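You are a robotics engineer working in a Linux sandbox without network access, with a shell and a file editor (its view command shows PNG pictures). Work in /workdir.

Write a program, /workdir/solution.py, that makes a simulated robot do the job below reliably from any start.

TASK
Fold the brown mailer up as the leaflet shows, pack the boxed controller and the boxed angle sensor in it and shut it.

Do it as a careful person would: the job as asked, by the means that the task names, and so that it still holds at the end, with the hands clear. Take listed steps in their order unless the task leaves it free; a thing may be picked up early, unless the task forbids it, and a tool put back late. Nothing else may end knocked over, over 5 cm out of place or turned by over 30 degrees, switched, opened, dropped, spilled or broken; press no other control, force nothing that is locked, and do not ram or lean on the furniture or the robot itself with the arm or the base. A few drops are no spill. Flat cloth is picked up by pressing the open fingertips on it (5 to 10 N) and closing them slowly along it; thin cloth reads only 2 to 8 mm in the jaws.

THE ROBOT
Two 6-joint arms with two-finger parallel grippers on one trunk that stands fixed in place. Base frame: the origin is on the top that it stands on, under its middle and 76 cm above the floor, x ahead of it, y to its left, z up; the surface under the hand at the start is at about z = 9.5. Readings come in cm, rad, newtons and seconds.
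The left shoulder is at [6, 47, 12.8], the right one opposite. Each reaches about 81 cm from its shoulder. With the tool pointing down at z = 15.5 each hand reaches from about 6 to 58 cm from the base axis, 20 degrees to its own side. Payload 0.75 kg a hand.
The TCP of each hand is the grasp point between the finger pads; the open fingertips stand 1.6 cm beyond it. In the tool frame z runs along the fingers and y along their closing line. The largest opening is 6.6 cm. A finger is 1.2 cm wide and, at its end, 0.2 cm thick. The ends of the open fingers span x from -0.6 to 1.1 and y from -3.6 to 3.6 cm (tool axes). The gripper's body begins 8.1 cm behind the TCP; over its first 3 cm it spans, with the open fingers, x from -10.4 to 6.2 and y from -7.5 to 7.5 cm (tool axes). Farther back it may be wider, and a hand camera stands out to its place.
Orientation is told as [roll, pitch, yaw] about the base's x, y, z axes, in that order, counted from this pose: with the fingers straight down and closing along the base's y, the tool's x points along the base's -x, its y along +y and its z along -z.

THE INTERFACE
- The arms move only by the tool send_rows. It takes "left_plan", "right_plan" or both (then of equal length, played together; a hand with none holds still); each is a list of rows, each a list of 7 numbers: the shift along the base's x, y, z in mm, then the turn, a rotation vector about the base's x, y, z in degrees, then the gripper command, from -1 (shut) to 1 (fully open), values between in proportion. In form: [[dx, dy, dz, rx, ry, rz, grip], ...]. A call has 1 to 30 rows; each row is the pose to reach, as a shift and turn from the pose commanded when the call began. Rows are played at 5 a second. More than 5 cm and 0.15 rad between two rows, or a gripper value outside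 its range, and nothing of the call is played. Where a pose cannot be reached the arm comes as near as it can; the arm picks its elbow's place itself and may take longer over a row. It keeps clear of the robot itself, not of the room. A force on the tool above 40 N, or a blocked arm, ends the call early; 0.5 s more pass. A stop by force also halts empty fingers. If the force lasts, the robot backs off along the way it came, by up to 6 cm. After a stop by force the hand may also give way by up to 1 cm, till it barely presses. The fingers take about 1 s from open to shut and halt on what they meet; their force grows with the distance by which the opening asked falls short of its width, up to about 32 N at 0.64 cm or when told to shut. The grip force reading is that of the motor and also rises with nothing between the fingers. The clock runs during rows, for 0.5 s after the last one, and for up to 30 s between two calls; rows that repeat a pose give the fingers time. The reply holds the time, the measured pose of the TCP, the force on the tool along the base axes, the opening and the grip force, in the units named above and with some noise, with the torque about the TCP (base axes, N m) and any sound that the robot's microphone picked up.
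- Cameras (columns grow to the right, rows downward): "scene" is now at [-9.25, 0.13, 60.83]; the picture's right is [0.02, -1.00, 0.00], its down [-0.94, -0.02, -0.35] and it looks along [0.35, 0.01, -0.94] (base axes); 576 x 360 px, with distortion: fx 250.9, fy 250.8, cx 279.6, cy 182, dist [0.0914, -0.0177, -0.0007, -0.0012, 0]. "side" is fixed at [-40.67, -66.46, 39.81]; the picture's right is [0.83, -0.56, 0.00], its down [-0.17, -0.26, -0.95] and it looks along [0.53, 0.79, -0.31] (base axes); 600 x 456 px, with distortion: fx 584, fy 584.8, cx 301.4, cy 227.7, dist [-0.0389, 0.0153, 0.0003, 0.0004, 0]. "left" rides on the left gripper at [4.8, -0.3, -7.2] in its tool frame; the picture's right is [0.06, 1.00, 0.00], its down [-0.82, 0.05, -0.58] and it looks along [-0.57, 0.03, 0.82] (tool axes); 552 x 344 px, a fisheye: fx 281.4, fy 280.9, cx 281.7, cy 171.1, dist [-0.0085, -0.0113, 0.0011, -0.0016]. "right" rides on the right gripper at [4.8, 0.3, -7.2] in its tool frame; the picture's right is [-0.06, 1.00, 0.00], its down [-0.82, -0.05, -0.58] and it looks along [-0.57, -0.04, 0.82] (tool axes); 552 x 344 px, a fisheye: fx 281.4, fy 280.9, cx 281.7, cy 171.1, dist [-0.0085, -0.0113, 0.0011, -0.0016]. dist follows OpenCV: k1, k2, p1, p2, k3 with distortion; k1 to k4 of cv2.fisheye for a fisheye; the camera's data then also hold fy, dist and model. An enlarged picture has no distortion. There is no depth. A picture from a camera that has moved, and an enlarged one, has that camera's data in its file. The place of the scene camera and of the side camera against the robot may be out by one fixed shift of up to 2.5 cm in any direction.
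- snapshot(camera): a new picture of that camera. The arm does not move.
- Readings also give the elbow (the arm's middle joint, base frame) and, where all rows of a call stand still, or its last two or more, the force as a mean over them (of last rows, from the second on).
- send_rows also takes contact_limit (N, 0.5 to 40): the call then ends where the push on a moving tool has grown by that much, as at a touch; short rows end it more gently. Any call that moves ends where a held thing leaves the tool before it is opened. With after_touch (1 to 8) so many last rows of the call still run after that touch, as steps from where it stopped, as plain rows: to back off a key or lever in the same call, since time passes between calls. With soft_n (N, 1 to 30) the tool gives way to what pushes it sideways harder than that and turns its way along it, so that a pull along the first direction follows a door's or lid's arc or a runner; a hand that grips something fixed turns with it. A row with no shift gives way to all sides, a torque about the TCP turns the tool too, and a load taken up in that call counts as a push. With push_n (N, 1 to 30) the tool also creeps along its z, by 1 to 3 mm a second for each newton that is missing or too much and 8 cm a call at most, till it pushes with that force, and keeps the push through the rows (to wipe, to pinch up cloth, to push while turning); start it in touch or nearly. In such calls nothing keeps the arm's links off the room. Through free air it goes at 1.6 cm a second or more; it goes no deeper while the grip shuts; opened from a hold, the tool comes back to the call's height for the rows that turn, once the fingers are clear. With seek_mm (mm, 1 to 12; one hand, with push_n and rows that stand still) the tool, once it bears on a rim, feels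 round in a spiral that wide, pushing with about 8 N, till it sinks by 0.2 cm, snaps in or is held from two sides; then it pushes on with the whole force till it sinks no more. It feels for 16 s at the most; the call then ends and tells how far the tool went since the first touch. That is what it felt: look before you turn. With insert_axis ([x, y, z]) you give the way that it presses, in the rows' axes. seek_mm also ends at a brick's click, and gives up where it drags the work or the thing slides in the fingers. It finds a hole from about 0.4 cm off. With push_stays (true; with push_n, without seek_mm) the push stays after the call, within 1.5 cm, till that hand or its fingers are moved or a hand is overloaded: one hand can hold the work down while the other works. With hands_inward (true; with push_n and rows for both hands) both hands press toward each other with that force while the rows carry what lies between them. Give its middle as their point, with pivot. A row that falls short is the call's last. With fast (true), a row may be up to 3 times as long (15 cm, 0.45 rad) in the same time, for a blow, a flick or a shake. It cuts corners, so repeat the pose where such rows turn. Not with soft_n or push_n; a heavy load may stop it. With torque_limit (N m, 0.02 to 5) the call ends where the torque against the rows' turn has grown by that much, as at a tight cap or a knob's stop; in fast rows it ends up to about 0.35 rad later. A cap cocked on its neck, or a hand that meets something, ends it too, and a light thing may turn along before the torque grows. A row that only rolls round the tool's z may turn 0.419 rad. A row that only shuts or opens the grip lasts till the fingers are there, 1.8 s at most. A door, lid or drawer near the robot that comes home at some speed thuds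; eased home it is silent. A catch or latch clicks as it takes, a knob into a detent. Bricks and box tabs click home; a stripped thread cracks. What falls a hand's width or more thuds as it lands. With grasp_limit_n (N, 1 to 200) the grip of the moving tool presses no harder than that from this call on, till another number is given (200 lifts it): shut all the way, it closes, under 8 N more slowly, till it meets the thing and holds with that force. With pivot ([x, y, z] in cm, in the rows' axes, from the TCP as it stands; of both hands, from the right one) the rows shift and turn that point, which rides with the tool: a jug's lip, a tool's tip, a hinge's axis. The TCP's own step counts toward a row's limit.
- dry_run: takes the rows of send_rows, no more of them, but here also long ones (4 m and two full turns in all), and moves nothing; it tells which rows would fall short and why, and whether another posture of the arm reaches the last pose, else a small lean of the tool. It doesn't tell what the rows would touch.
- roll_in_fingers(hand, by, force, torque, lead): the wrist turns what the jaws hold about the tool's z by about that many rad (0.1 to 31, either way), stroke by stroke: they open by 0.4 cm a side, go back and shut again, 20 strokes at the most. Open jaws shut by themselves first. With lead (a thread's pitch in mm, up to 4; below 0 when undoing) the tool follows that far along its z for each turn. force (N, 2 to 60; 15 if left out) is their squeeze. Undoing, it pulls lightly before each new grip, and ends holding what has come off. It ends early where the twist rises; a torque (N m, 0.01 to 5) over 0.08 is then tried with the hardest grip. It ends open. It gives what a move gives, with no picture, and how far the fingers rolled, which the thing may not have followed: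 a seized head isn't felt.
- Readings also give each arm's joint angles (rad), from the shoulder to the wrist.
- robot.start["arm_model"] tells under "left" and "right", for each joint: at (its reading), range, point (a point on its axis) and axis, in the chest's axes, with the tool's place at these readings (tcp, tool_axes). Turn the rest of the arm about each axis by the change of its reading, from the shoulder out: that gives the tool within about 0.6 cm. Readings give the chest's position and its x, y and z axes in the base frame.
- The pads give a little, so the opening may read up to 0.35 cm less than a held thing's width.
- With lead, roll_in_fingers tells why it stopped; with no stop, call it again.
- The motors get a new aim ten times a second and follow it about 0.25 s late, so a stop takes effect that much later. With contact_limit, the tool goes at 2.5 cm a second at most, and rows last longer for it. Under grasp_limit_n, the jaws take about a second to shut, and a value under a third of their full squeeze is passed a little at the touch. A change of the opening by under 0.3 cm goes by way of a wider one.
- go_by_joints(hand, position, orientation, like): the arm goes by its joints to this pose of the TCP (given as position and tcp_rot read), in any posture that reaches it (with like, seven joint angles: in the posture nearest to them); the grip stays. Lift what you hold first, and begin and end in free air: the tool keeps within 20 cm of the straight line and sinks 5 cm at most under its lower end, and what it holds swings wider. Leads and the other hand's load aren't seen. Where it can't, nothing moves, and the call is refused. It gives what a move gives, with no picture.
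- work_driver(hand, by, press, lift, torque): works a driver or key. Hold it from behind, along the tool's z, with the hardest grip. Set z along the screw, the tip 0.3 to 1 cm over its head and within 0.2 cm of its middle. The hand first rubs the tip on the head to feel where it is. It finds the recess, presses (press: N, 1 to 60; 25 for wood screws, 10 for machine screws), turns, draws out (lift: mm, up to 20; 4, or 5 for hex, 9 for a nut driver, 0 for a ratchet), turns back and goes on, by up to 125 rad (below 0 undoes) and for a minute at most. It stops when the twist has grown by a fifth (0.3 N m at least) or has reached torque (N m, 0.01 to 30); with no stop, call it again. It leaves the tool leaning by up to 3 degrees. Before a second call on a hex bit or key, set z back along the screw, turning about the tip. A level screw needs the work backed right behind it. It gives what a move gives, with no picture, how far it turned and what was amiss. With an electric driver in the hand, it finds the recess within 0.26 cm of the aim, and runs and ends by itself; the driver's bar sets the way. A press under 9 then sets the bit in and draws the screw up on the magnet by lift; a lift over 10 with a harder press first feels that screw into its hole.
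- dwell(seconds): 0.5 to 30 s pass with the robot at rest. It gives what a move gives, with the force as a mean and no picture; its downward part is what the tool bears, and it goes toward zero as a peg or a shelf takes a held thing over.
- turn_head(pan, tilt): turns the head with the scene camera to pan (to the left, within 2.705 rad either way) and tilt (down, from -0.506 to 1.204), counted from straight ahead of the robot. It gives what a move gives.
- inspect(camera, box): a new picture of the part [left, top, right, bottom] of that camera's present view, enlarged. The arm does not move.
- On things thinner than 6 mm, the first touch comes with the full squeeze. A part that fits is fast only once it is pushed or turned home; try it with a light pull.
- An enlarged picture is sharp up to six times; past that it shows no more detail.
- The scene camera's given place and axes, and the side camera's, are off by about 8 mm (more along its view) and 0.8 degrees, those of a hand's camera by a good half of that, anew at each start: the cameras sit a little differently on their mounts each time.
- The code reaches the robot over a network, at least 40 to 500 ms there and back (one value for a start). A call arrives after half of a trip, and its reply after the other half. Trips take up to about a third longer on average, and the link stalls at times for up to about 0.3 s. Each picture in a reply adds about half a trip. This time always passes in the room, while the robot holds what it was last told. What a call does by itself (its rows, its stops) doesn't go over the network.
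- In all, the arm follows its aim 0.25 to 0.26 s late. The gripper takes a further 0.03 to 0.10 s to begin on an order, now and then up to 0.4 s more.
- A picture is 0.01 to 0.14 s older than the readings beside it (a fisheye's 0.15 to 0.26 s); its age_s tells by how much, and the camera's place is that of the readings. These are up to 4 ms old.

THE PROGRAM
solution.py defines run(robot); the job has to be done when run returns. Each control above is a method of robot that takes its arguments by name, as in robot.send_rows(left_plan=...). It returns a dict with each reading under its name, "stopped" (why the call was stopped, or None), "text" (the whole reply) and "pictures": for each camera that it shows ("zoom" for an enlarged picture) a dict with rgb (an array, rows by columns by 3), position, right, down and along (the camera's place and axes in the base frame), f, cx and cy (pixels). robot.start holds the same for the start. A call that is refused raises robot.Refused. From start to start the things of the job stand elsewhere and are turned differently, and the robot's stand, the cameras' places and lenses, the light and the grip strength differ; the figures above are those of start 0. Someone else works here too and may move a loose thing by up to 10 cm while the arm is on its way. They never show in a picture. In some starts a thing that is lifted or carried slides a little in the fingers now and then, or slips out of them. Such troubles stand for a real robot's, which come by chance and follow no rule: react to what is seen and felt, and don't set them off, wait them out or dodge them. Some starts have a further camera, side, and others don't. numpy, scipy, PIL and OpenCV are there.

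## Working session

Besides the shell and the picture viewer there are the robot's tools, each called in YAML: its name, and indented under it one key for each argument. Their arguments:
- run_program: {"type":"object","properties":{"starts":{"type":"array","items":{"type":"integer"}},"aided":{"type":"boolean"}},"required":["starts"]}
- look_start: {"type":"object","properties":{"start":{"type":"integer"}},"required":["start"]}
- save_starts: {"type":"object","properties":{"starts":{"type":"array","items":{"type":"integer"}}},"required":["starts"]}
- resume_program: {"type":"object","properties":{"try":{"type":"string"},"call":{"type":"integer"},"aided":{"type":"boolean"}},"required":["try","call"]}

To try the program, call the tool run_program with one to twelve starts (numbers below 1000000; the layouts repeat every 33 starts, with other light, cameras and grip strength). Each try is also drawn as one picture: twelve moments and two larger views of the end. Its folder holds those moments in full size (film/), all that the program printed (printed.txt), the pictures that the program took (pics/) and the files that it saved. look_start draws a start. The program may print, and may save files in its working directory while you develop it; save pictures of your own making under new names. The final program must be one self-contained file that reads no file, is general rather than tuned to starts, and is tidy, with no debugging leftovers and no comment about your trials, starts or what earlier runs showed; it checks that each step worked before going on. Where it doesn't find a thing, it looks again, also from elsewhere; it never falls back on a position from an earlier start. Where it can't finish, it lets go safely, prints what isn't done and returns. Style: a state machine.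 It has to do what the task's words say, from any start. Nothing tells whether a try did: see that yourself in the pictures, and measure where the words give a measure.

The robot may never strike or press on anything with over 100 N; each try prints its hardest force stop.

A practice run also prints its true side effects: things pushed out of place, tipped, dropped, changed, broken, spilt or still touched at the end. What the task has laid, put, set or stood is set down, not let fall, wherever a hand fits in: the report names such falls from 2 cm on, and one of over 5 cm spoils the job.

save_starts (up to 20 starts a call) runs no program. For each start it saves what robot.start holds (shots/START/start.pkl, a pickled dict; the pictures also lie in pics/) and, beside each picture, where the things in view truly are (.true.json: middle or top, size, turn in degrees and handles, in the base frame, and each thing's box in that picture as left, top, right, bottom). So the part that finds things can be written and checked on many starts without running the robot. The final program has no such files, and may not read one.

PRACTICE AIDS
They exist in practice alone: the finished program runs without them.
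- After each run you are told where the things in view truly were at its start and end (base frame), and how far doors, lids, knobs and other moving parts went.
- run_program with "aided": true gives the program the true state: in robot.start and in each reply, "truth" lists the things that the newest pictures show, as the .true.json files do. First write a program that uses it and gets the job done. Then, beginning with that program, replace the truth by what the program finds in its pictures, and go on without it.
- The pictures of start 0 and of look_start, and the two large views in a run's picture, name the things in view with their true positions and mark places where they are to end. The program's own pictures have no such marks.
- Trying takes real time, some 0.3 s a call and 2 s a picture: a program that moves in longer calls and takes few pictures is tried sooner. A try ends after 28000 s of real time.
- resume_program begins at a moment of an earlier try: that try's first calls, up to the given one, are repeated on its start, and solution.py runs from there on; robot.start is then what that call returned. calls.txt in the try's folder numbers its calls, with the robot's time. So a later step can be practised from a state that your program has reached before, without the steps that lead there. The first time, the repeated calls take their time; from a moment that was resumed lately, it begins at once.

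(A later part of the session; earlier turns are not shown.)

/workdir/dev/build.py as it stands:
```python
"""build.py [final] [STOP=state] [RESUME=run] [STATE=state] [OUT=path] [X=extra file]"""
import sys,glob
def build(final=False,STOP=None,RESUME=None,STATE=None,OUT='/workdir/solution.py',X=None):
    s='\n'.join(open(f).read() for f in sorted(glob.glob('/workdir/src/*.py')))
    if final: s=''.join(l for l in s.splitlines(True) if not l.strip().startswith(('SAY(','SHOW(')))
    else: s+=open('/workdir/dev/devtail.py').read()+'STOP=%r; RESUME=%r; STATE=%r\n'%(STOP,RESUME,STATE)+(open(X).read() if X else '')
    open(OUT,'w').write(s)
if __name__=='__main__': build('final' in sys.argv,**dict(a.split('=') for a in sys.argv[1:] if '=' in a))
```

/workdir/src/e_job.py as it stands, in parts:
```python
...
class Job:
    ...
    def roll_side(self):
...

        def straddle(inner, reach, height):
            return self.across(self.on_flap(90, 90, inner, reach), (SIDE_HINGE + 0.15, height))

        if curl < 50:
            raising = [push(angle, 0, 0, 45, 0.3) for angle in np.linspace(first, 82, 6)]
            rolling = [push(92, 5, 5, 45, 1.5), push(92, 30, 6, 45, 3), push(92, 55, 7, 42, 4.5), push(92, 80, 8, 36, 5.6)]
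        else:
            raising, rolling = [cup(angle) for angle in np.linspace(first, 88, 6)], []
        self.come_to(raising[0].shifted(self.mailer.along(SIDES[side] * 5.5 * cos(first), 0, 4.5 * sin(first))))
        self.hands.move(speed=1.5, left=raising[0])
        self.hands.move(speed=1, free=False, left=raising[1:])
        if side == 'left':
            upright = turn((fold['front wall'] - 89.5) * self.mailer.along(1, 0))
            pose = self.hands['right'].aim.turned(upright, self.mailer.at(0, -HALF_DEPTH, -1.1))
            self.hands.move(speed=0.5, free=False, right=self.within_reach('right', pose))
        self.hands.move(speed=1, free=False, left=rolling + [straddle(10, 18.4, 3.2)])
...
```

```bash
cd /workdir && sed 's/array//g' runs/067_start3/log.txt | cut -c1-150 | tail -14
```

```text
427 #206    moved [('l', ([ 1.2 , 18.28,  1.96]), 0.8)] ([8.8, 18.8, 0.1], -7.0, 0)
427 #206   dragged l tip [ 1.2  18.28  1.96] err [-0.05 -0.18  0.53] rot [-0.41 -0.29  0.23] F [-0.2 -1.9 19.4] w 0.8
429 #208    moved [('l', ([ 1.27, 18.23,  1.97]), 1.01)] ([8.9, 18.8, 0.1], -7.0, 0)
432 #210    moved [('l', ([ 1.25, 17.74,  7.75]), 3.03)] ([8.9, 18.8, 0.1], -7.0, 0)
434 #212    moved [('l', ([ 1.23, 17.71,  7.97]), 0.0)] ([8.9, 18.8, 0.1], -7.0, 0)
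437 #214    moved [('l', ([ 1.24, 17.68,  6.55]), 0.0)] ([8.9, 18.8, 0.2], -7.0, 0)
437 #214   pressed l tip [ 1.24 17.68  6.55] err [0.09 0.04 0.6 ] rot [-0.16 -0.18 -0.16] F [ 0.5  3.5 24.5] w 0.0
438 #216    moved [('l', ([ 1.56, 16.88, 11.55]), 0.0)] ([8.8, 18.8, 0.1], -7.0, 0)
440 #218    moved [('l', ([ 1.39, 19.27, 23.83]), 0.0)] ([8.8, 18.8, 0.1], -7.0, 0)
444 #220    moved [('r', ([14.61, 10.56,  8.1 ]), 4.37)] ([8.9, 20.5, 0.1], -2.0, 0)
446 #222    moved [('r', ([14.42,  7.46, 13.54]), 4.37)] ([8.9, 20.5, 0.1], -2.0, 0)
448 #224    moved [('r', ([14.45,  7.36, 13.63]), 4.37)] ([8.9, 20.5, 0.1], -2.0, 0)
450 #226    moved [('r', ([ 13.81, -16.85,  21.99]), 6.56)] ([8.9, 20.5, 0.1], -2.0, 0)
450 #226 END check_side cpu 74
```

```bash
cd /workdir && sed -i 's/np.linspace(first, 88, 6)/np.linspace(first, 82, 6)/' src/e_job.py && python3 dev/build.py
```

```text
(no output)
```

run_program:
  starts: [0,4,5,7,8,9,10,11,12,13,14,15]
  aided: true

```text
start 0: the program ran to its end; ended at 689 s after 347 calls; force stops 0; side effects: mailer is still touched; mailer flap is still touched; picture: runs/068_start0/film.png
truly, at the start (base frame, cm): brown mailer middle [3.8, 15.0, 0.1], turned -104.0 degrees; boxed controller middle [14.7, -19.6, 1.4], turned -27.0 degrees; brown mailer inside top [4.2, 14.9, 0.3], turned -104.0 degrees; boxed angle sensor middle [10.7, -27.3, 1.4], turned -27.0 degrees; red crocodile clip middle [40.9, -7.8, 20.3], turned -85.0 degrees; red motor switch middle [28.8, -21.0, 11.8], turned to 12.0 degrees (shut -12.0, open 12.0); black switch box middle [28.8, -21.0, 10.5], turned -90.0 degrees; red battery lead middle [34.3, -5.0, 12.0]; black battery lead middle [40.1, -22.7, 13.5]; lead battery middle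 [44.3, -8.1, 14.9], turned -85.0 degrees; loose-ended white wire middle [40.4, -27.4, 12.0]; grey usb plug middle [47.6, -19.5, 11.7], turned 75.0 degrees; thin red wire middle [42.2, -27.9, 11.8]; blue controller board middle [46.9, -24.5, 14.4], turned 57.0 degrees; yellow lamp wire middle [49.4, -21.8, 13.5]; long blue wire middle [43.6, -30.7, 12.2]
truly, at the end (base frame, cm): brown mailer middle [10.8, 11.1, 0.1], turned 154.0 degrees; boxed controller middle [14.7, -19.6, 1.4], turned -27.0 degrees; brown mailer inside top [10.7, 10.7, 0.3], turned 154.0 degrees; boxed angle sensor middle [10.7, -27.3, 1.4], turned -27.0 degrees; brown mailer left front ear middle [19.3, 10.4, 3.3], turned to 89.3 degrees (shut 90.0, open 0.0); brown mailer left inner wall middle [17.7, 7.7, 3.3], turned to 89.2 degrees (shut 90.0, open 0.0); brown mailer left outer wall middle [18.2, 7.4, 3.3], turned to 89.5 degrees (shut 90.0, open 0.0); brown mailer left wall top middle [18.0, 7.6, 6.4], turned to 90.2 degrees (shut 90.0, open 0.0); brown mailer left back ear middle [16.6, 4.9, 3.3], turned to 89.4 degrees (shut 90.0, open 0.0); brown mailer front wall middle [13.2, 15.8, 3.2], turned to 82.9 degrees (shut 90.0, open 0.0); brown mailer back wall middle [8.6, 6.5, 3.3], turned to 85.1 degrees (shut 90.0, open 0.0); brown mailer left lid wing middle [16.7, 1.4, 11.1], turned to 0.8 degrees (shut 90.0, open 0.0); brown mailer lid middle [8.1, 5.6, 11.0], turned to -3.5 degrees (shut 90.0, open 0.0); brown mailer right front ear middle [4.5, 17.9, 3.3], turned to 67.9 degrees (shut 90.0, open 0.0); brown mailer right back ear middle [2.2, 12.0, 3.3], turned to 84.6 degrees (shut 90.0, open 0.0); brown mailer right outer wall middle [0.7, 16.1, 0.1], turned to 0.1 degrees (shut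 90.0, open 0.0)
truly, parts that move: red motor switch turns from -12 (shut) to 12 (open) degrees: 12 at the start, 12 to 12 on the way, 12 at the end; yellow pointer turns from 0 (shut) to 140 (open) degrees: 97 at the start, 97 to 97 on the way, 97 at the end; brown mailer left back ear turns from 90 (shut) to 0 (open) degrees: 0 at the start, -47.5 to 159.9 on the way, 89.4 at the end; brown mailer left inner wall turns from 90 (shut) to 0 (open) degrees: -0 at the start, -0 to 98.5 on the way, 89.2 at the end; brown mailer left lid wing turns from 90 (shut) to 0 (open) degrees: 0 at the start, 0 to 1.1 on the way, 0.8 at the end; brown mailer left wall top turns from 90 (shut) to 0 (open) degrees: -0 at the start, -0.5 to 95.9 on the way, 90.2 at the end; brown mailer left outer wall turns from 90 (shut) to 0 (open) degrees: -0 at the start, -0 to 91.2 on the way, 89.5 at the end; brown mailer back wall turns from 90 (shut) to 0 (open) degrees: -0 at the start, -0 to 156.9 on the way, 85.1 at the end
raise_side: the mailer is not to be made out in the pictures
raise_side: the right outer wall stays at 6 degrees
raise_side: the right outer wall stays at 5 degrees
raise_side: the right outer wall stays at 5 degrees
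raise_side: the right outer wall stays at 5 degrees
recover: row 1 steps farther than a row can; nothing moved
Not done: fold the side walls, pack both boxed parts, fold the wings and the tuck flap, shut the lid

start 4: the program ran to its end; ended at 768 s after 390 calls; force stops 0; side effects: none; picture: runs/068_start4/film.png
truly, at the start (base frame, cm): brown mailer middle [11.7, 15.1, 0.1], turned -122.0 degrees; boxed controller middle [11.9, -23.2, 1.4], turned -137.0 degrees; brown mailer inside top [12.1, 14.9, 0.3], turned -122.0 degrees; boxed angle sensor middle [5.9, -16.8, 1.4], turned -137.0 degrees; red crocodile clip middle [40.9, -7.8, 20.3], turned -85.0 degrees; red battery lead middle [34.3, -5.0, 12.0]; lead battery middle [44.3, -8.1, 14.9], turned -85.0 degrees; red motor switch middle [28.8, -21.0, 11.8], turned to 12.0 degrees (shut -12.0, open 12.0); black battery lead middle [40.1, -22.7, 13.5]; black switch box middle [28.8, -21.0, 10.5], turned -90.0 degrees; grey usb plug middle [47.6, -19.5, 11.7], turned 75.0 degrees; loose-ended white wire middle [40.4, -27.4, 12.0]; yellow lamp wire middle [49.4, -21.8, 13.5]; blue controller board middle [46.9, -24.5, 14.4], turned 57.0 degrees; thin red wire middle [42.2, -27.9, 11.8]; short white wire middle [44.5, -29.8, 12.5]
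truly, at the end (base frame, cm): brown mailer middle [14.3, 15.0, 0.1], turned 165.0 degrees; boxed controller middle [11.1, 15.2, 1.3], turned 76.0 degrees; brown mailer inside top [14.2, 14.6, 0.3], turned 165.0 degrees; boxed angle sensor middle [17.1, 13.5, 1.2], turned 75.0 degrees; red motor switch middle [28.8, -21.0, 11.8], turned to 12.0 degrees (shut -12.0, open 12.0); black switch box middle [28.8, -21.0, 10.5], turned -90.0 degrees; grey spares tray middle [9.0, -20.1, 0.5], turned -137.0 degrees; brown mailer front wall middle [15.6, 20.0, 3.2], turned to 84.5 degrees (shut 90.0, open 0.0); brown mailer tuck flap middle [15.4, 19.5, 3.1], turned to 88.1 degrees (shut 90.0, open 0.0); brown mailer lid middle [14.3, 15.0, 6.2], turned to 91.4 degrees (shut 90.0, open 0.0); red battery lead middle [34.3, -5.0, 12.0]; brown mailer left wall top middle [21.9, 13.0, 6.4], turned to 92.3 degrees (shut 90.0, open 0.0); brown mailer right wall top middle [6.6, 17.1, 6.4], turned to 94.0 degrees (shut 90.0, open 0.0); brown mailer left front ear middle [22.7, 15.9, 3.3], turned to 89.4 degrees (shut 90.0, open 0.0); red supply lead middle [30.0, -35.0, 10.1]; brown mailer right front ear middle [7.4, 20.0, 3.3], turned to 89.4 degrees (shut 90.0, open 0.0)
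truly, parts that move: red motor switch turns from -12 (shut) to 12 (open) degrees: 12 at the start, 12 to 12 on the way, 12 at the end; brown mailer left back ear turns from 90 (shut) to 0 (open) degrees: 0 at the start, -57.6 to 161.6 on the way, 89.4 at the end; brown mailer left inner wall turns from 90 (shut) to 0 (open) degrees: -0 at the start, -0 to 109.4 on the way, 87 at the end; brown mailer left wall top turns from 90 (shut) to 0 (open) degrees: -0 at the start, -0.5 to 95.9 on the way, 92.3 at the end; brown mailer left outer wall turns from 90 (shut) to 0 (open) degrees: -0 at the start, -0 to 91.2 on the way, 89.6 at the end; brown mailer left front ear turns from 90 (shut) to 0 (open) degrees: -0 at the start, -1.4 to 156.5 on the way, 89.4 at the end; brown mailer front wall turns from 90 (shut) to 0 (open) degrees: 0 at the start, 0 to 113.5 on the way, 84.5 at the end; brown mailer back wall turns from 90 (shut) to 0 (open) degrees: -0 at the start, -0 to 159.8 on the way, 91.2 at the end
press_lid: the lid does not stay shut

start 5: the program ran to its end; ended at 727 s after 372 calls; force stops 0; side effects: none; picture: runs/068_start5/film.png
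truly, at the start (base frame, cm): brown mailer middle [2.4, 15.6, 0.1], turned -102.0 degrees; boxed controller middle [8.8, -22.1, 1.4], turned 173.0 degrees; brown mailer inside top [2.8, 15.6, 0.3], turned -102.0 degrees; boxed angle sensor middle [9.8, -13.5, 1.4], turned 173.0 degrees; white sensor cable middle [31.1, -49.7, 11.2]; black test lead middle [26.9, -44.3, 11.1]; black crocodile clip middle [31.7, -39.5, 12.6], turned -90.0 degrees; white motor wire middle [38.4, -46.7, 12.9]; yellow motor wire middle [38.8, -47.4, 12.4]; black crocodile clip middle [34.6, -37.1, 13.3], turned -90.0 degrees; black sensor wire middle [41.6, -51.9, 15.7]; wire-frame motor driver middle [37.6, -41.3, 11.4], turned -90.0 degrees; motor rig middle [40.3, -36.4, 20.3], turned -90.0 degrees; yellow pointer middle [33.7, -34.0, 14.1], turned to 97.0 degrees (shut 0.0, open 140.0); tyre dial middle [34.0, -33.7, 11.9], turned -90.0 degrees; red supply lead middle [25.0, -35.0, 10.1]
truly, at the end (base frame, cm): brown mailer middle [13.6, 15.2, 0.1], turned 167.0 degrees; boxed controller middle [10.3, 15.1, 1.3], turned 77.0 degrees; brown mailer inside top [13.5, 14.8, 0.3], turned 167.0 degrees; boxed angle sensor middle [16.4, 14.0, 1.2], turned 77.0 degrees; red motor switch middle [23.8, -21.0, 11.8], turned to 12.0 degrees (shut -12.0, open 12.0); black switch box middle [23.8, -21.0, 10.5], turned -90.0 degrees; red battery lead middle [29.3, -5.0, 12.0]; red crocodile clip middle [35.9, -7.8, 20.3], turned -85.0 degrees; black battery lead middle [35.1, -22.7, 13.5]; grey spares tray middle [9.3, -18.0, 0.5], turned 173.0 degrees; red supply lead middle [25.0, -35.0, 10.1]; brown mailer front wall middle [14.8, 20.3, 3.2], turned to 83.1 degrees (shut 90.0, open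 0.0); brown mailer tuck flap middle [14.6, 19.7, 3.1], turned to 88.0 degrees (shut 90.0, open 0.0); brown mailer lid middle [13.6, 15.2, 6.2], turned to 91.4 degrees (shut 90.0, open 0.0); loose-ended white wire middle [35.4, -27.4, 12.0]; brown mailer left wall top middle [21.3, 13.4, 6.4], turned to 88.5 degrees (shut 90.0, open 0.0)
truly, parts that move: yellow pointer turns from 0 (shut) to 140 (open) degrees: 97 at the start, 97 to 97 on the way, 97 at the end; red motor switch turns from -12 (shut) to 12 (open) degrees: 12 at the start, 12 to 12 on the way, 12 at the end; brown mailer left lid wing turns from 90 (shut) to 0 (open) degrees: 0 at the start, 0 to 172 on the way, 91.3 at the end; brown mailer left back ear turns from 90 (shut) to 0 (open) degrees: 0 at the start, -49.6 to 158.1 on the way, 89.4 at the end; brown mailer left outer wall turns from 90 (shut) to 0 (open) degrees: -0 at the start, -0 to 91.2 on the way, 89.6 at the end; brown mailer back wall turns from 90 (shut) to 0 (open) degrees: -0 at the start, -0 to 157.5 on the way, 91.2 at the end; brown mailer left wall top turns from 90 (shut) to 0 (open) degrees: -0 at the start, -0.5 to 92.4 on the way, 88.5 at the end; brown mailer left front ear turns from 90 (shut) to 0 (open) degrees: -0 at the start, -0 to 161.2 on the way, 89.4 at the end

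start 7: the program ran to its end; ended at 760 s after 394 calls; force stops 0; side effects: none; picture: runs/068_start7/film.png
truly, at the start (base frame, cm): brown mailer middle [10.7, 18.4, 0.1], turned -105.0 degrees; boxed controller middle [13.5, -15.0, 1.4], turned -80.0 degrees; brown mailer inside top [11.1, 18.3, 0.3], turned -105.0 degrees; boxed angle sensor middle [4.9, -16.4, 1.4], turned -80.0 degrees; red battery lead middle [34.3, -5.0, 12.0]; red crocodile clip middle [40.9, -7.8, 20.3], turned -85.0 degrees; lead battery middle [44.3, -8.1, 14.9], turned -85.0 degrees; brown mailer right lid wing middle [23.6, 5.1, 0.1], turned to 0.0 degrees (shut 90.0, open 0.0); red motor switch middle [28.8, -21.0, 11.8], turned to 12.0 degrees (shut -12.0, open 12.0); black switch box middle [28.8, -21.0, 10.5], turned -90.0 degrees; mailer leaflet middle [50.5, 32.7, 13.3], turned -89.0 degrees; brown mailer tuck flap middle [33.3, 12.4, 0.1], turned to -0.0 degrees (shut 90.0, open 0.0); brown mailer right back ear middle [15.7, 6.7, 0.1], turned to 0.0 degrees (shut 90.0, open 0.0); brown mailer lid middle [26.1, 14.3, 0.1], turned to -0.0 degrees (shut 90.0, open 0.0); grey usb cable middle [49.0, -1.1, 4.1]; black battery lead middle [40.1, -22.7, 13.5]
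truly, at the end (base frame, cm): brown mailer middle [10.9, 10.4, 0.1], turned 151.0 degrees; boxed controller middle [13.5, -15.0, 1.4], turned -80.0 degrees; brown mailer inside top [10.7, 10.1, 0.3], turned 151.0 degrees; boxed angle sensor middle [4.9, -16.4, 1.4], turned -80.0 degrees; red motor switch middle [28.8, -21.0, 11.8], turned to 12.0 degrees (shut -12.0, open 12.0); black switch box middle [28.8, -21.0, 10.5], turned -90.0 degrees; brown mailer left lid wing middle [16.3, 0.6, 11.1], turned to 0.8 degrees (shut 90.0, open 0.0); brown mailer tuck flap middle [7.6, 4.6, 18.5], turned to 0.5 degrees (shut 90.0, open 0.0); grey spares tray middle [9.4, -15.7, 0.5], turned -80.0 degrees; red battery lead middle [34.3, -5.0, 12.0]; brown mailer lid middle [8.0, 5.3, 11.1], turned to -0.3 degrees (shut 90.0, open 0.0); red supply lead middle [30.0, -35.0, 10.1]; black battery lead middle [40.1, -22.7, 13.5]; red crocodile clip middle [40.9, -7.8, 20.3], turned -85.0 degrees; brown mailer front wall middle [13.4, 15.0, 3.2], turned to 83.5 degrees (shut 90.0, open 0.0); brown mailer left back ear middle [16.3, 3.9, 3.3], turned to 89.4 degrees (shut 90.0, open 0.0)
truly, parts that move: brown mailer right lid wing turns from 90 (shut) to 0 (open) degrees: 0 at the start, 0 to 0.9 on the way, 0.4 at the end; red motor switch turns from -12 (shut) to 12 (open) degrees: 12 at the start, 12 to 12 on the way, 12 at the end; brown mailer tuck flap turns from 90 (shut) to 0 (open) degrees: -0 at the start, -0 to 3.8 on the way, 0.5 at the end; brown mailer right back ear turns from 90 (shut) to 0 (open) degrees: 0 at the start, -54.4 to 158.6 on the way, 81.5 at the end; brown mailer lid turns from 90 (shut) to 0 (open) degrees: -0 at the start, -1.9 to 10 on the way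, -0.3 at the end; brown mailer right wall top turns from 90 (shut) to 0 (open) degrees: -0 at the start, -0 to 34.8 on the way, 34.8 at the end; brown mailer right inner wall turns from 90 (shut) to 0 (open) degrees: -0 at the start, -1.6 to 3.9 on the way, -0 at the end; brown mailer right outer wall turns from 90 (shut) to 0 (open) degrees: -0 at the start, -5 to 8.9 on the way, 1.2 at the end
raise_side: the mailer is not to be made out in the pictures
raise_side: the right outer wall stays at 4 degrees
raise_side: the right outer wall stays at 4 degrees
raise_side: the right outer wall stays at 5 degrees
raise_side: the right outer wall stays at 2 degrees
raise_side: the right outer wall stays at 1 degrees
Not done: fold the side walls, pack both boxed parts, fold the wings and the tuck flap, shut the lid

start 8: the program ran to its end; ended at 473 s after 244 calls; force stops 0; side effects: mailer is still touched; mailer front is still touched; picture: runs/068_start8/film.png
truly, at the start (base frame, cm): brown mailer middle [6.8, 16.0, 0.1], turned -124.0 degrees; boxed controller middle [11.3, -20.4, 1.4], turned 13.0 degrees; brown mailer inside top [7.1, 15.7, 0.3], turned -124.0 degrees; boxed angle sensor middle [13.2, -28.9, 1.4], turned 13.0 degrees; black battery lead middle [40.1, -22.7, 13.5]; loose-ended white wire middle [40.4, -27.4, 12.0]; red motor switch middle [28.8, -21.0, 11.8], turned to 12.0 degrees (shut -12.0, open 12.0); thin red wire middle [42.2, -27.9, 11.8]; black switch box middle [28.8, -21.0, 10.5], turned -90.0 degrees; blue controller board middle [46.9, -24.5, 14.4], turned 57.0 degrees; yellow pointer middle [38.7, -34.0, 14.1], turned to 97.0 degrees (shut 0.0, open 140.0); short white wire middle [44.5, -29.8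, 12.5]; red crocodile clip middle [40.9, -7.8, 20.3], turned -85.0 degrees; long blue wire middle [43.6, -30.7, 12.2]; grey usb plug middle [47.6, -19.5, 11.7], turned 75.0 degrees; yellow lamp wire middle [49.4, -21.8, 13.5]
truly, at the end (base frame, cm): brown mailer middle [10.9, 10.6, 0.1], turned 152.0 degrees; boxed controller middle [11.3, -20.4, 1.4], turned 13.0 degrees; brown mailer inside top [10.7, 10.3, 0.3], turned 152.0 degrees; boxed angle sensor middle [13.2, -28.9, 1.4], turned 13.0 degrees; brown mailer left front ear middle [19.4, 9.7, 3.4], turned to 89.4 degrees (shut 90.0, open 0.0); brown mailer left inner wall middle [17.6, 7.0, 3.4], turned to 95.5 degrees (shut 90.0, open 0.0); brown mailer left outer wall middle [18.1, 6.7, 3.3], turned to 89.5 degrees (shut 90.0, open 0.0); brown mailer left wall top middle [17.9, 6.9, 6.4], turned to 83.8 degrees (shut 90.0, open 0.0); brown mailer left back ear middle [16.4, 4.2, 3.3], turned to 89.4 degrees (shut 90.0, open 0.0); brown mailer front wall middle [13.4, 15.3, 3.2], turned to 81.8 degrees (shut 90.0, open 0.0); brown mailer back wall middle [8.4, 6.0, 3.3], turned to 84.4 degrees (shut 90.0, open 0.0); brown mailer left lid wing middle [16.5, 0.9, 11.1], turned to 1.2 degrees (shut 90.0, open 0.0); brown mailer lid middle [8.1, 5.3, 11.1], turned to -0.1 degrees (shut 90.0, open 0.0); brown mailer right front ear middle [5.1, 17.3, 3.4], turned to 80.3 degrees (shut 90.0, open 0.0); brown mailer right back ear middle [2.2, 11.7, 3.3], turned to 84.0 degrees (shut 90.0, open 0.0); brown mailer right outer wall middle [1.8, 15.4, 2.5], turned to 48.5 degrees (shut 90.0, open 0.0)
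truly, parts that move: red motor switch turns from -12 (shut) to 12 (open) degrees: 12 at the start, 12 to 12 on the way, 12 at the end; yellow pointer turns from 0 (shut) to 140 (open) degrees: 97 at the start, 97 to 97 on the way, 97 at the end; brown mailer left inner wall turns from 90 (shut) to 0 (open) degrees: -0 at the start, -0 to 108.3 on the way, 95.5 at the end; brown mailer left wall top turns from 90 (shut) to 0 (open) degrees: -0 at the start, -0.5 to 89.1 on the way, 83.8 at the end; brown mailer left outer wall turns from 90 (shut) to 0 (open) degrees: -0 at the start, -0 to 91.4 on the way, 89.5 at the end; brown mailer left back ear turns from 90 (shut) to 0 (open) degrees: 0 at the start, -47.3 to 157.6 on the way, 89.4 at the end; brown mailer left front ear turns from 90 (shut) to 0 (open) degrees: -0 at the start, -1.3 to 154.8 on the way, 89.4 at the end; brown mailer back wall turns from 90 (shut) to 0 (open) degrees: -0 at the start, -0 to 156.8 on the way, 84.4 at the end
roll_side: row 1 steps farther than a row can; nothing moved
recover: an arm fell short of its aim
recover: an arm fell short of its aim
recover: an arm fell short of its aim
recover: an arm fell short of its aim
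recover: an arm fell short of its aim
Not done: fold the side walls, pack both boxed parts, fold the wings and the tuck flap, shut the lid

start 9: the program ran to its end; ended at 464 s after 227 calls; force stops 1, the hardest at 40 N; side effects: mailer is still touched; mailer flap is still touched; picture: runs/068_start9/film.png
truly, at the start (base frame, cm): brown mailer middle [3.3, 15.7, 0.1], turned -115.0 degrees; boxed controller middle [17.9, -17.1, 1.4], turned -106.0 degrees; brown mailer inside top [3.7, 15.5, 0.3], turned -115.0 degrees; boxed angle sensor middle [9.5, -14.8, 1.4], turned -106.0 degrees; red battery lead middle [34.3, -5.0, 12.0]; red crocodile clip middle [40.9, -7.8, 20.3], turned -85.0 degrees; lead battery middle [44.3, -8.1, 14.9], turned -85.0 degrees; mailer leaflet middle [50.1, 33.6, 13.3], turned -88.0 degrees; brown mailer tuck flap middle [24.5, 5.8, 0.1], turned to -0.0 degrees (shut 90.0, open 0.0); red motor switch middle [28.8, -21.0, 11.8], turned to 12.0 degrees (shut -12.0, open 12.0); black switch box middle [28.8, -21.0, 10.5], turned -90.0 degrees; black battery lead middle [40.1, -22.7, 13.5]; brown mailer lid middle [17.7, 8.9, 0.1], turned to -0.0 degrees (shut 90.0, open 0.0); grey usb cable middle [49.0, -1.1, 4.1]; brown mailer right lid wing middle [13.7, 0.3, 0.1], turned to 0.0 degrees (shut 90.0, open 0.0); grey usb plug middle [47.6, -19.5, 11.7], turned 75.0 degrees
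truly, at the end (base frame, cm): brown mailer middle [10.3, 11.8, 0.1], turned 154.0 degrees; boxed controller middle [17.9, -17.1, 1.4], turned -106.0 degrees; brown mailer inside top [10.2, 11.4, 0.3], turned 154.0 degrees; boxed angle sensor middle [9.5, -14.8, 1.4], turned -106.0 degrees; brown mailer left front ear middle [18.9, 11.1, 3.3], turned to 89.3 degrees (shut 90.0, open 0.0); brown mailer left inner wall middle [17.2, 8.4, 3.3], turned to 90.9 degrees (shut 90.0, open 0.0); brown mailer left outer wall middle [17.7, 8.1, 3.3], turned to 89.5 degrees (shut 90.0, open 0.0); brown mailer left wall top middle [17.5, 8.3, 6.4], turned to 88.4 degrees (shut 90.0, open 0.0); brown mailer left back ear middle [16.1, 5.4, 3.4], turned to 89.3 degrees (shut 90.0, open 0.0); brown mailer front wall middle [12.7, 16.5, 3.2], turned to 82.4 degrees (shut 90.0, open 0.0); brown mailer back wall middle [8.0, 7.0, 3.2], turned to 82.1 degrees (shut 90.0, open 0.0); brown mailer left lid wing middle [15.8, 1.2, 10.9], turned to 1.2 degrees (shut 90.0, open 0.0); brown mailer lid middle [7.2, 5.3, 10.8], turned to -9.7 degrees (shut 90.0, open 0.0); brown mailer right back ear middle [1.8, 12.4, 3.4], turned to 89.7 degrees (shut 90.0, open 0.0); brown mailer right front ear middle [3.4, 20.3, 3.2], turned to 18.3 degrees (shut 90.0, open 0.0); brown mailer right outer wall middle [0.1, 16.8, 0.1], turned to 0.1 degrees (shut 90.0, open 0.0)
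truly, parts that move: brown mailer tuck flap turns from 90 (shut) to 0 (open) degrees: -0 at the start, -0 to 3.8 on the way, 0.6 at the end; red motor switch turns from -12 (shut) to 12 (open) degrees: 12 at the start, 12 to 12 on the way, 12 at the end; brown mailer lid turns from 90 (shut) to 0 (open) degrees: -0 at the start, -21.1 to 9.6 on the way, -9.7 at the end; brown mailer right lid wing turns from 90 (shut) to 0 (open) degrees: 0 at the start, 0 to 0.7 on the way, 0.4 at the end; brown mailer right back ear turns from 90 (shut) to 0 (open) degrees: 0 at the start, -56 to 172 on the way, 89.7 at the end; brown mailer back wall turns from 90 (shut) to 0 (open) degrees: -0 at the start, -0.1 to 159.2 on the way, 82.1 at the end; brown mailer left inner wall turns from 90 (shut) to 0 (open) degrees: -0 at the start, -0 to 106.4 on the way, 90.9 at the end; brown mailer left wall top turns from 90 (shut) to 0 (open) degrees: -0 at the start, -0.5 to 96 on the way, 88.4 at the end
raise_side: the right outer wall stays at 20 degrees
recover: row 1 steps farther than a row can; nothing moved
recover: row 1 steps farther than a row can; nothing moved
recover: the move was stopped: stopped in row 3 (right hand): the force on the tool passed its limit at 40 N (the readings are from after the stop); the commanded pose is now the measured one
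recover: row 1 steps farther than a row can; nothing moved
recover: an arm fell short of its aim
Not done: fold the side walls, pack both boxed parts, fold the wings and the tuck flap, shut the lid

start 10: the program ran to its end; ended at 655 s after 338 calls; force stops 0; side effects: none; picture: runs/068_start10/film.png
truly, at the start (base frame, cm): brown mailer middle [4.6, 16.1, 0.1], turned -112.0 degrees; boxed controller middle [12.2, -30.9, 1.4], turned -172.0 degrees; brown mailer inside top [5.0, 16.0, 0.3], turned -112.0 degrees; boxed angle sensor middle [11.0, -22.2, 1.4], turned -172.0 degrees; black battery lead middle [35.1, -22.7, 13.5]; loose-ended white wire middle [35.4, -27.4, 12.0]; thin red wire middle [37.2, -27.9, 11.8]; blue controller board middle [41.9, -24.5, 14.4], turned 57.0 degrees; yellow lamp wire middle [44.4, -21.8, 13.5]; short white wire middle [39.5, -29.8, 12.5]; long blue wire middle [38.6, -30.7, 12.2]; grey usb plug middle [42.6, -19.5, 11.7], turned 75.0 degrees; yellow pointer middle [33.7, -34.0, 14.1], turned to 97.0 degrees (shut 0.0, open 140.0); red crocodile clip middle [35.9, -7.8, 20.3], turned -85.0 degrees; thin black wire middle [40.8, -31.9, 12.8]; white wire loop at the dial middle [39.1, -31.2, 11.6]
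truly, at the end (base frame, cm): brown mailer middle [12.6, 12.2, 0.1], turned 19.0 degrees; boxed controller middle [12.2, -30.9, 1.4], turned -172.0 degrees; brown mailer inside top [12.5, 12.6, 0.3], turned 19.0 degrees; boxed angle sensor middle [11.0, -22.2, 1.4], turned -172.0 degrees; red motor switch middle [23.8, -21.0, 11.8], turned to 12.0 degrees (shut -12.0, open 12.0); black switch box middle [23.8, -21.0, 10.5], turned -90.0 degrees; brown mailer tuck flap middle [10.7, 17.8, 18.6], turned to -1.2 degrees (shut 90.0, open 0.0); brown mailer right lid wing middle [19.8, 20.6, 11.1], turned to 0.4 degrees (shut 90.0, open 0.0); brown mailer lid middle [10.8, 17.4, 11.1], turned to 1.3 degrees (shut 90.0, open 0.0); red battery lead middle [29.3, -5.0, 12.0]; black battery lead middle [35.1, -22.7, 13.5]; red crocodile clip middle [35.9, -7.8, 20.3], turned -85.0 degrees; grey spares tray middle [11.6, -26.7, 0.5], turned -172.0 degrees; red supply lead middle [25.0, -35.0, 10.1]; brown mailer right wall top middle [20.1, 14.8, 6.4], turned to 95.1 degrees (shut 90.0, open 0.0); brown mailer right back ear middle [19.1, 17.6, 3.2], turned to 89.4 degrees (shut 90.0, open 0.0)
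truly, parts that move: yellow pointer turns from 0 (shut) to 140 (open) degrees: 97 at the start, 97 to 97 on the way, 97 at the end; red motor switch turns from -12 (shut) to 12 (open) degrees: 12 at the start, 12 to 12 on the way, 12 at the end; brown mailer left inner wall turns from 90 (shut) to 0 (open) degrees: -0 at the start, -0 to 99.1 on the way, 85.7 at the end; brown mailer left back ear turns from 90 (shut) to 0 (open) degrees: 0 at the start, -53 to 155.4 on the way, 89.4 at the end; brown mailer left wall top turns from 90 (shut) to 0 (open) degrees: -0 at the start, -0.5 to 95.6 on the way, 93.7 at the end; brown mailer left outer wall turns from 90 (shut) to 0 (open) degrees: -0 at the start, -0.2 to 91.5 on the way, 89.5 at the end; brown mailer back wall turns from 90 (shut) to 0 (open) degrees: -0 at the start, -0 to 158.3 on the way, 86 at the end; brown mailer left front ear turns from 90 (shut) to 0 (open) degrees: -0 at the start, -1.3 to 153.5 on the way, 89.4 at the end
pick: an arm fell short of its aim
pick: the fingers came down on the boxed controller
pick: the fingers came down on the boxed controller
pick: the fingers came down on the boxed controller
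pick: the fingers came down on the boxed controller
pick: the fingers came down on the boxed controller
Not done: pack both boxed parts, fold the wings and the tuck flap, shut the lid

start 11: the program ran to its end; ended at 848 s after 375 calls; force stops 0; side effects: none; picture: runs/068_start11/film.png
truly, at the start (base frame, cm): brown mailer middle [8.5, 23.3, 0.1], turned -108.0 degrees; boxed controller middle [13.6, -16.5, 1.4], turned -96.0 degrees; brown mailer inside top [8.9, 23.2, 0.3], turned -108.0 degrees; boxed angle sensor middle [5.0, -15.5, 1.4], turned -96.0 degrees; black sensor wire middle [46.6, -41.9, 15.7]; white sensor cable middle [36.1, -39.7, 11.2]; yellow motor wire middle [43.8, -37.4, 12.4]; white motor wire middle [43.4, -36.7, 12.9]; long rod middle [46.8, -42.4, 32.3], turned to 97.0 degrees (shut 0.0, open 97.0); motor rig middle [45.3, -26.4, 20.3], turned -90.0 degrees; black test lead middle [31.9, -34.3, 11.1]; wire-frame motor driver middle [42.6, -31.3, 11.4], turned -90.0 degrees; black crocodile clip middle [36.7, -29.5, 12.6], turned -90.0 degrees; black crocodile clip middle [39.6, -27.1, 13.3], turned -90.0 degrees; mailer leaflet middle [51.4, 42.0, 13.3], turned -93.0 degrees; yellow pointer middle [38.7, -24.0, 14.1], turned to 97.0 degrees (shut 0.0, open 140.0)
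truly, at the end (base frame, cm): brown mailer middle [14.6, 15.0, 0.1], turned 167.0 degrees; boxed controller middle [11.3, 15.2, 1.3], turned -100.0 degrees; brown mailer inside top [14.5, 14.6, 0.3], turned 167.0 degrees; boxed angle sensor middle [17.5, 13.8, 1.2], turned -103.0 degrees; red motor switch middle [28.8, -11.0, 11.8], turned to 12.0 degrees (shut -12.0, open 12.0); black switch box middle [28.8, -11.0, 10.5], turned -90.0 degrees; red supply lead middle [30.0, -25.0, 10.1]; grey spares tray middle [9.5, -16.0, 0.5], turned -96.0 degrees; brown mailer front wall middle [15.8, 20.1, 3.2], turned to 83.1 degrees (shut 90.0, open 0.0); brown mailer tuck flap middle [15.6, 19.6, 3.1], turned to 88.0 degrees (shut 90.0, open 0.0); brown mailer lid middle [14.6, 15.0, 6.2], turned to 91.4 degrees (shut 90.0, open 0.0); brown mailer left wall top middle [22.4, 13.3, 6.4], turned to 89.2 degrees (shut 90.0, open 0.0); yellow pointer middle [38.7, -24.0, 14.1], turned to 97.0 degrees (shut 0.0, open 140.0); brown mailer right wall top middle [6.9, 16.7, 6.4], turned to 90.6 degrees (shut 90.0, open 0.0); brown mailer left front ear middle [23.0, 16.3, 3.3], turned to 89.4 degrees (shut 90.0, open 0.0); black battery lead middle [40.1, -12.7, 13.5]
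truly, parts that move: long rod turns from 0 (shut) to 97 (open) degrees: 97 at the start, 97 to 97 on the way, 97 at the end; yellow pointer turns from 0 (shut) to 140 (open) degrees: 97 at the start, 97 to 97 on the way, 97 at the end; red motor switch turns from -12 (shut) to 12 (open) degrees: 12 at the start, 12 to 12 on the way, 12 at the end; brown mailer left back ear turns from 90 (shut) to 0 (open) degrees: 0 at the start, -53.1 to 165.7 on the way, 89.4 at the end; brown mailer left outer wall turns from 90 (shut) to 0 (open) degrees: -0 at the start, -0.1 to 91.3 on the way, 89.6 at the end; brown mailer left lid wing turns from 90 (shut) to 0 (open) degrees: 0 at the start, 0 to 172 on the way, 93.9 at the end; brown mailer left wall top turns from 90 (shut) to 0 (open) degrees: -0 at the start, -0.5 to 92.4 on the way, 89.2 at the end; brown mailer back wall turns from 90 (shut) to 0 (open) degrees: -0 at the start, -0 to 158.1 on the way, 91.2 at the end

start 12: the program ran to its end; ended at 209 s after 101 calls; force stops 7, the hardest at 42 N; side effects: none; picture: runs/068_start12/film.png
truly, at the start (base frame, cm): brown mailer middle [6.8, 26.4, 0.1], turned -91.0 degrees; boxed controller middle [0.8, -16.8, 1.4], turned 58.0 degrees; brown mailer inside top [7.2, 26.4, 0.3], turned -91.0 degrees; boxed angle sensor middle [8.1, -21.4, 1.4], turned 58.0 degrees; black test lead middle [26.9, -39.3, 11.1]; black crocodile clip middle [31.7, -34.5, 12.6], turned -90.0 degrees; white sensor cable middle [31.1, -44.7, 11.2]; white motor wire middle [38.4, -41.7, 12.9]; black crocodile clip middle [34.6, -32.1, 13.3], turned -90.0 degrees; yellow motor wire middle [38.8, -42.4, 12.4]; wire-frame motor driver middle [37.6,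 -36.3, 11.4], turned -90.0 degrees; yellow pointer middle [33.7, -29.0, 14.1], turned to 97.0 degrees (shut 0.0, open 140.0); black sensor wire middle [41.6, -46.9, 15.7]; red supply lead middle [25.0, -30.0, 10.1]; motor rig middle [40.3, -31.4, 20.3], turned -90.0 degrees; tyre dial middle [34.0, -28.7, 11.9], turned -90.0 degrees
truly, at the end (base frame, cm): brown mailer middle [10.4, 22.7, 0.1], turned 89.0 degrees; boxed controller middle [0.8, -16.8, 1.4], turned 58.0 degrees; brown mailer inside top [10.0, 22.7, 0.3], turned 89.0 degrees; boxed angle sensor middle [8.1, -21.4, 1.4], turned 58.0 degrees; brown mailer left inner wall middle [10.2, 4.6, 0.1], turned to 0.2 degrees (shut 90.0, open 0.0); brown mailer left wall top middle [10.2, 8.0, 0.1], turned to -0.2 degrees (shut 90.0, open 0.0); brown mailer left outer wall middle [10.3, 11.4, 0.1], turned to 0.0 degrees (shut 90.0, open 0.0); brown mailer left back ear middle [4.4, 13.1, 3.1], turned to -32.2 degrees (shut 90.0, open 0.0); brown mailer left front ear middle [17.1, 12.6, 2.4], turned to -0.0 degrees (shut 90.0, open 0.0); brown mailer left lid wing middle [5.9, 13.2, 11.1], turned to 0.2 degrees (shut 90.0, open 0.0); brown mailer tuck flap middle [6.4, 22.8, 18.6], turned to 0.7 degrees (shut 90.0, open 0.0); brown mailer right lid wing middle [6.2, 32.3, 11.1], turned to 0.4 degrees (shut 90.0, open 0.0); brown mailer lid middle [6.0, 22.8, 11.1], turned to -0.0 degrees (shut 90.0, open 0.0); brown mailer back wall middle [5.7, 22.8, 3.3], turned to 92.7 degrees (shut 90.0, open 0.0); red battery lead middle [29.3, 0.0, 12.0]; grey spares tray middle [4.3, -19.0, 0.5], turned 58.0 degrees
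truly, parts that move: yellow pointer turns from 0 (shut) to 140 (open) degrees: 97 at the start, 97 to 97 on the way, 97 at the end; red motor switch turns from -12 (shut) to 12 (open) degrees: 12 at the start, 12 to 12 on the way, 12 at the end; brown mailer back wall turns from 90 (shut) to 0 (open) degrees: -0 at the start, -0 to 160.2 on the way, 92.7 at the end; brown mailer lid turns from 90 (shut) to 0 (open) degrees: -0 at the start, -2.2 to 9.3 on the way, -0 at the end; brown mailer left back ear turns from 90 (shut) to 0 (open) degrees: 0 at the start, -60 to 0.2 on the way, -32.2 at the end; brown mailer left lid wing turns from 90 (shut) to 0 (open) degrees: 0 at the start, 0 to 0.2 on the way, 0.2 at the end; brown mailer left outer wall turns from 90 (shut) to 0 (open) degrees: -0 at the start, -0 to 0.1 on the way, 0 at the end; brown mailer front wall turns from 90 (shut) to 0 (open) degrees: 0 at the start, 0 to 96.8 on the way, 50.6 at the end
fold_back: the move was stopped: stopped in row 2 (right hand): the force on the tool passed its limit at 40 N (the readings are from after the stop); the commanded pose is now the measured one
recover: the move was stopped: stopped in row 6 (right hand): the force on the tool passed its limit at 40 N (the readings are from after the stop); the commanded pose is now the measured one
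recover: the move was stopped: stopped in row 5 (right hand): the force on the tool passed its limit at 42 N (the readings are from after the stop); the commanded pose is now the measured one
recover: the move was stopped: stopped in row 5 (right hand): the force on the tool passed its limit at 40 N (the readings are from after the stop); the commanded pose is now the measured one
recover: the move was stopped: stopped in row 4 (right hand): the force on the tool passed its limit at 40 N (the readings are from after the stop); the commanded pose is now the measured one
recover: the move was stopped: stopped in row 4 (right hand): the force on the tool passed its limit at 40 N (the readings are from after the stop); the commanded pose is now the measured one
Not done: fold the back wall, fold the side walls, pack both boxed parts, fold the wings and the tuck flap, shut the lid

start 13: the program ran to its end; ended at 792 s after 413 calls; force stops 4, the hardest at 41 N; side effects: none; picture: runs/068_start13/film.png
truly, at the start (base frame, cm): brown mailer middle [3.3, 18.7, 0.1], turned -83.0 degrees; boxed controller middle [1.1, -24.3, 1.4], turned 152.0 degrees; brown mailer inside top [3.7, 18.7, 0.3], turned -83.0 degrees; boxed angle sensor middle [5.2, -16.6, 1.4], turned 152.0 degrees; black test lead middle [26.9, -39.3, 11.1]; white sensor cable middle [31.1, -44.7, 11.2]; black crocodile clip middle [31.7, -34.5, 12.6], turned -90.0 degrees; white motor wire middle [38.4, -41.7, 12.9]; black crocodile clip middle [34.6, -32.1, 13.3], turned -90.0 degrees; yellow motor wire middle [38.8, -42.4, 12.4]; wire-frame motor driver middle [37.6, -36.3, 11.4], turned -90.0 degrees; yellow pointer middle [33.7, -29.0, 14.1], turned to 97.0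 degrees (shut 0.0, open 140.0); black sensor wire middle [41.6, -46.9, 15.7]; motor rig middle [40.3, -31.4, 20.3], turned -90.0 degrees; red supply lead middle [25.0, -30.0, 10.1]; tyre dial middle [34.0, -28.7, 11.9], turned -90.0 degrees
truly, at the end (base frame, cm): brown mailer middle [10.9, 10.1, 0.1], turned 152.0 degrees; boxed controller middle [1.1, -24.3, 1.4], turned 152.0 degrees; brown mailer inside top [10.7, 9.8, 0.3], turned 152.0 degrees; boxed angle sensor middle [5.2, -16.6, 1.4], turned 152.0 degrees; red motor switch middle [23.8, -16.0, 11.8], turned to 12.0 degrees (shut -12.0, open 12.0); black switch box middle [23.8, -16.0, 10.5], turned -90.0 degrees; red supply lead middle [25.0, -30.0, 10.1]; brown mailer left lid wing middle [16.5, 0.5, 11.1], turned to 1.1 degrees (shut 90.0, open 0.0); black battery lead middle [35.1, -17.7, 13.5]; brown mailer tuck flap middle [7.8, 4.4, 18.6], turned to 0.5 degrees (shut 90.0, open 0.0); yellow pointer middle [33.7, -29.0, 14.1], turned to 97.0 degrees (shut 0.0, open 140.0); loose-ended white wire middle [35.4, -22.4, 12.0]; red battery lead middle [29.3, 0.0, 12.0]; red crocodile clip middle [35.9, -2.8, 20.3], turned -85.0 degrees; thin red wire middle [37.2, -22.9, 11.8]; grey spares tray middle [3.1, -20.6, 0.5], turned 152.0 degrees
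truly, parts that move: yellow pointer turns from 0 (shut) to 140 (open) degrees: 97 at the start, 97 to 97 on the way, 97 at the end; red motor switch turns from -12 (shut) to 12 (open) degrees: 12 at the start, 12 to 12 on the way, 12 at the end; brown mailer left lid wing turns from 90 (shut) to 0 (open) degrees: 0 at the start, 0 to 1.4 on the way, 1.1 at the end; brown mailer left back ear turns from 90 (shut) to 0 (open) degrees: 0 at the start, -49.1 to 157 on the way, 89.4 at the end; brown mailer back wall turns from 90 (shut) to 0 (open) degrees: -0 at the start, -0 to 157.5 on the way, 85 at the end; brown mailer left outer wall turns from 90 (shut) to 0 (open) degrees: -0 at the start, -0 to 91.2 on the way, 89.5 at the end; brown mailer left wall top turns from 90 (shut) to 0 (open) degrees: -0 at the start, -0.5 to 94 on the way, 86.1 at the end; brown mailer lid turns from 90 (shut) to 0 (open) degrees: -0 at the start, -1.6 to 9.6 on the way, -0.1 at the end
fold_back: the move was stopped: stopped in row 3 (right hand): the force on the tool passed its limit at 40 N (the readings are from after the stop); the commanded pose is now the measured one
recover: the move was stopped: stopped in row 6 (right hand): the force on the tool passed its limit at 40 N (the readings are from after the stop); the commanded pose is now the measured one
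recover: the move was stopped: stopped in row 5 (right hand): the force on the tool passed its limit at 40 N (the readings are from after the stop); the commanded pose is now the measured one
recover: the move was stopped: stopped in row 5 (right hand): the force on the tool passed its limit at 41 N (the readings are from after the stop); the commanded pose is now the measured one
raise_side: the mailer is not to be made out in the pictures
raise_side: the right outer wall stays at 1 degrees
raise_side: the right outer wall stays at 1 degrees
raise_side: the right outer wall stays at 1 degrees
raise_side: the right outer wall stays at 2 degrees
raise_side: the right outer wall stays at 2 degrees
Not done: fold the side walls, pack both boxed parts, fold the wings and the tuck flap, shut the lid

start 14: the program ran to its end; ended at 733 s after 344 calls; force stops 0; side effects: mailer front is still touched; picture: runs/068_start14/film.png
truly, at the start (base frame, cm): brown mailer middle [3.6, 21.0, 0.1], turned -82.0 degrees; boxed controller middle [15.9, -22.3, 1.4], turned -25.0 degrees; brown mailer inside top [4.0, 21.0, 0.3], turned -82.0 degrees; boxed angle sensor middle [12.2, -30.2, 1.4], turned -25.0 degrees; red crocodile clip middle [40.9, -7.8, 20.3], turned -85.0 degrees; red battery lead middle [34.3, -5.0, 12.0]; lead battery middle [44.3, -8.1, 14.9], turned -85.0 degrees; mailer leaflet middle [48.5, 32.4, 13.3], turned -95.0 degrees; red motor switch middle [28.8, -21.0, 11.8], turned to 12.0 degrees (shut -12.0, open 12.0); black battery lead middle [40.1, -22.7, 13.5]; black switch box middle [28.8, -21.0, 10.5], turned -90.0 degrees; grey usb cable middle [49.0, -1.1, 4.1]; grey usb plug middle [47.6, -19.5, 11.7], turned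 75.0 degrees; blue controller board middle [46.9, -24.5, 14.4], turned 57.0 degrees; loose-ended white wire middle [40.4, -27.4, 12.0]; thin red wire middle [42.2, -27.9, 11.8]
truly, at the end (base frame, cm): brown mailer middle [11.0, 10.7, 0.1], turned 153.0 degrees; boxed controller middle [15.9, -22.3, 1.4], turned -25.0 degrees; brown mailer inside top [10.8, 10.3, 0.3], turned 153.0 degrees; boxed angle sensor middle [12.2, -30.2, 1.4], turned -25.0 degrees; brown mailer left front ear middle [19.4, 9.7, 3.2], turned to 89.4 degrees (shut 90.0, open 0.0); brown mailer left inner wall middle [17.8, 7.2, 3.3], turned to 89.2 degrees (shut 90.0, open 0.0); brown mailer left outer wall middle [18.3, 6.9, 3.3], turned to 89.5 degrees (shut 90.0, open 0.0); brown mailer left wall top middle [18.1, 7.0, 6.4], turned to 90.2 degrees (shut 90.0, open 0.0); brown mailer left back ear middle [16.7, 4.4, 3.3], turned to 89.4 degrees (shut 90.0, open 0.0); brown mailer front wall middle [13.4, 15.2, 3.2], turned to 85.5 degrees (shut 90.0, open 0.0); brown mailer back wall middle [8.6, 6.1, 3.3], turned to 84.8 degrees (shut 90.0, open 0.0); brown mailer left lid wing middle [16.8, 1.1, 11.1], turned to 0.9 degrees (shut 90.0, open 0.0); brown mailer lid middle [8.3, 5.5, 11.1], turned to -0.2 degrees (shut 90.0, open 0.0); brown mailer right front ear middle [4.7, 17.6, 3.2], turned to 66.2 degrees (shut 90.0, open 0.0); brown mailer right back ear middle [2.5, 11.7, 3.3], turned to 88.0 degrees (shut 90.0, open 0.0); brown mailer tuck flap middle [8.0, 4.9, 18.6], turned to 0.5 degrees (shut 90.0, open 0.0)
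truly, parts that move: red motor switch turns from -12 (shut) to 12 (open) degrees: 12 at the start, 12 to 12 on the way, 12 at the end; brown mailer right lid wing turns from 90 (shut) to 0 (open) degrees: 0 at the start, 0 to 0.3 on the way, 0.2 at the end; brown mailer tuck flap turns from 90 (shut) to 0 (open) degrees: -0 at the start, -0 to 3.8 on the way, 0.5 at the end; brown mailer left lid wing turns from 90 (shut) to 0 (open) degrees: 0 at the start, 0 to 1.3 on the way, 0.9 at the end; brown mailer lid turns from 90 (shut) to 0 (open) degrees: -0 at the start, -0.9 to 9.4 on the way, -0.2 at the end; brown mailer left back ear turns from 90 (shut) to 0 (open) degrees: 0 at the start, -52.5 to 159.7 on the way, 89.4 at the end; brown mailer back wall turns from 90 (shut) to 0 (open) degrees: -0 at the start, -0 to 157.8 on the way, 84.8 at the end; brown mailer left outer wall turns from 90 (shut) to 0 (open) degrees: -0 at the start, -0 to 91.5 on the way, 89.5 at the end
raise_side: the right outer wall stays at 22 degrees
raise_side: the right outer wall stays at 4 degrees
raise_side: the right outer wall stays at 3 degrees
raise_side: the right outer wall stays at 3 degrees
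raise_side: the right outer wall stays at 3 degrees
recover: row 1 steps farther than a row can; nothing moved
Not done: fold the side walls, pack both boxed parts, fold the wings and the tuck flap, shut the lid

start 15: the program ran to its end; ended at 296 s after 161 calls; force stops 4, the hardest at 41 N; side effects: none; picture: runs/068_start15/film.png
truly, at the start (base frame, cm): brown mailer middle [5.7, 24.4, 0.1], turned -67.0 degrees; boxed controller middle [9.8, -17.3, 1.4], turned 30.0 degrees; brown mailer inside top [6.0, 24.6, 0.3], turned -67.0 degrees; boxed angle sensor middle [14.2, -24.8, 1.4], turned 30.0 degrees; red crocodile clip middle [35.9, -2.8, 20.3], turned -85.0 degrees; red battery lead middle [29.3, 0.0, 12.0]; lead battery middle [39.3, -3.1, 14.9], turned -85.0 degrees; red motor switch middle [23.8, -16.0, 11.8], turned to 12.0 degrees (shut -12.0, open 12.0); black switch box middle [23.8, -16.0, 10.5], turned -90.0 degrees; black battery lead middle [35.1, -17.7, 13.5]; grey usb cable middle [44.0, 3.9, 4.1]; grey usb plug middle [42.6, -14.5, 11.7], turned 75.0 degrees; mailer leaflet middle [43.8, 37.8, 13.3], turned -96.0 degrees; blue controller board middle [41.9, -19.5, 14.4], turned 57.0 degrees; loose-ended white wire middle [35.4, -22.4, 12.0]; brown mailer right inner wall middle [12.8, 7.8, 0.1], turned to -0.0 degrees (shut 90.0, open 0.0)
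truly, at the end (base frame, cm): brown mailer middle [7.4, 19.6, 0.1], turned -2.0 degrees; boxed controller middle [9.8, -17.3, 1.4], turned 30.0 degrees; brown mailer inside top [7.5, 20.0, 0.3], turned -2.0 degrees; boxed angle sensor middle [14.2, -24.8, 1.4], turned 30.0 degrees; red motor switch middle [23.8, -16.0, 11.8], turned to 12.0 degrees (shut -12.0, open 12.0); brown mailer front wall middle [7.2, 12.5, 2.3], turned to 44.5 degrees (shut 90.0, open 0.0); black switch box middle [23.8, -16.0, 10.5], turned -90.0 degrees; brown mailer right front ear middle [17.3, 12.3, 2.2], turned to 0.0 degrees (shut 90.0, open 0.0); brown mailer tuck flap middle [7.7, 27.4, 18.4], turned to 0.8 degrees (shut 90.0, open 0.0); brown mailer lid middle [7.6, 26.2, 11.0], turned to -0.3 degrees (shut 90.0, open 0.0); brown mailer right lid wing middle [17.2, 25.9, 11.0], turned to 0.2 degrees (shut 90.0, open 0.0); brown mailer left front ear middle [-2.8, 12.9, 2.2], turned to -0.0 degrees (shut 90.0, open 0.0); brown mailer back wall middle [7.6, 24.9, 3.2], turned to 80.9 degrees (shut 90.0, open 0.0); red supply lead middle [25.0, -30.0, 10.1]; brown mailer left lid wing middle [-1.9, 26.5, 11.0], turned to 0.1 degrees (shut 90.0, open 0.0); brown mailer right outer wall middle [18.8, 19.2, 0.1], turned to 0.0 degrees (shut 90.0, open 0.0)
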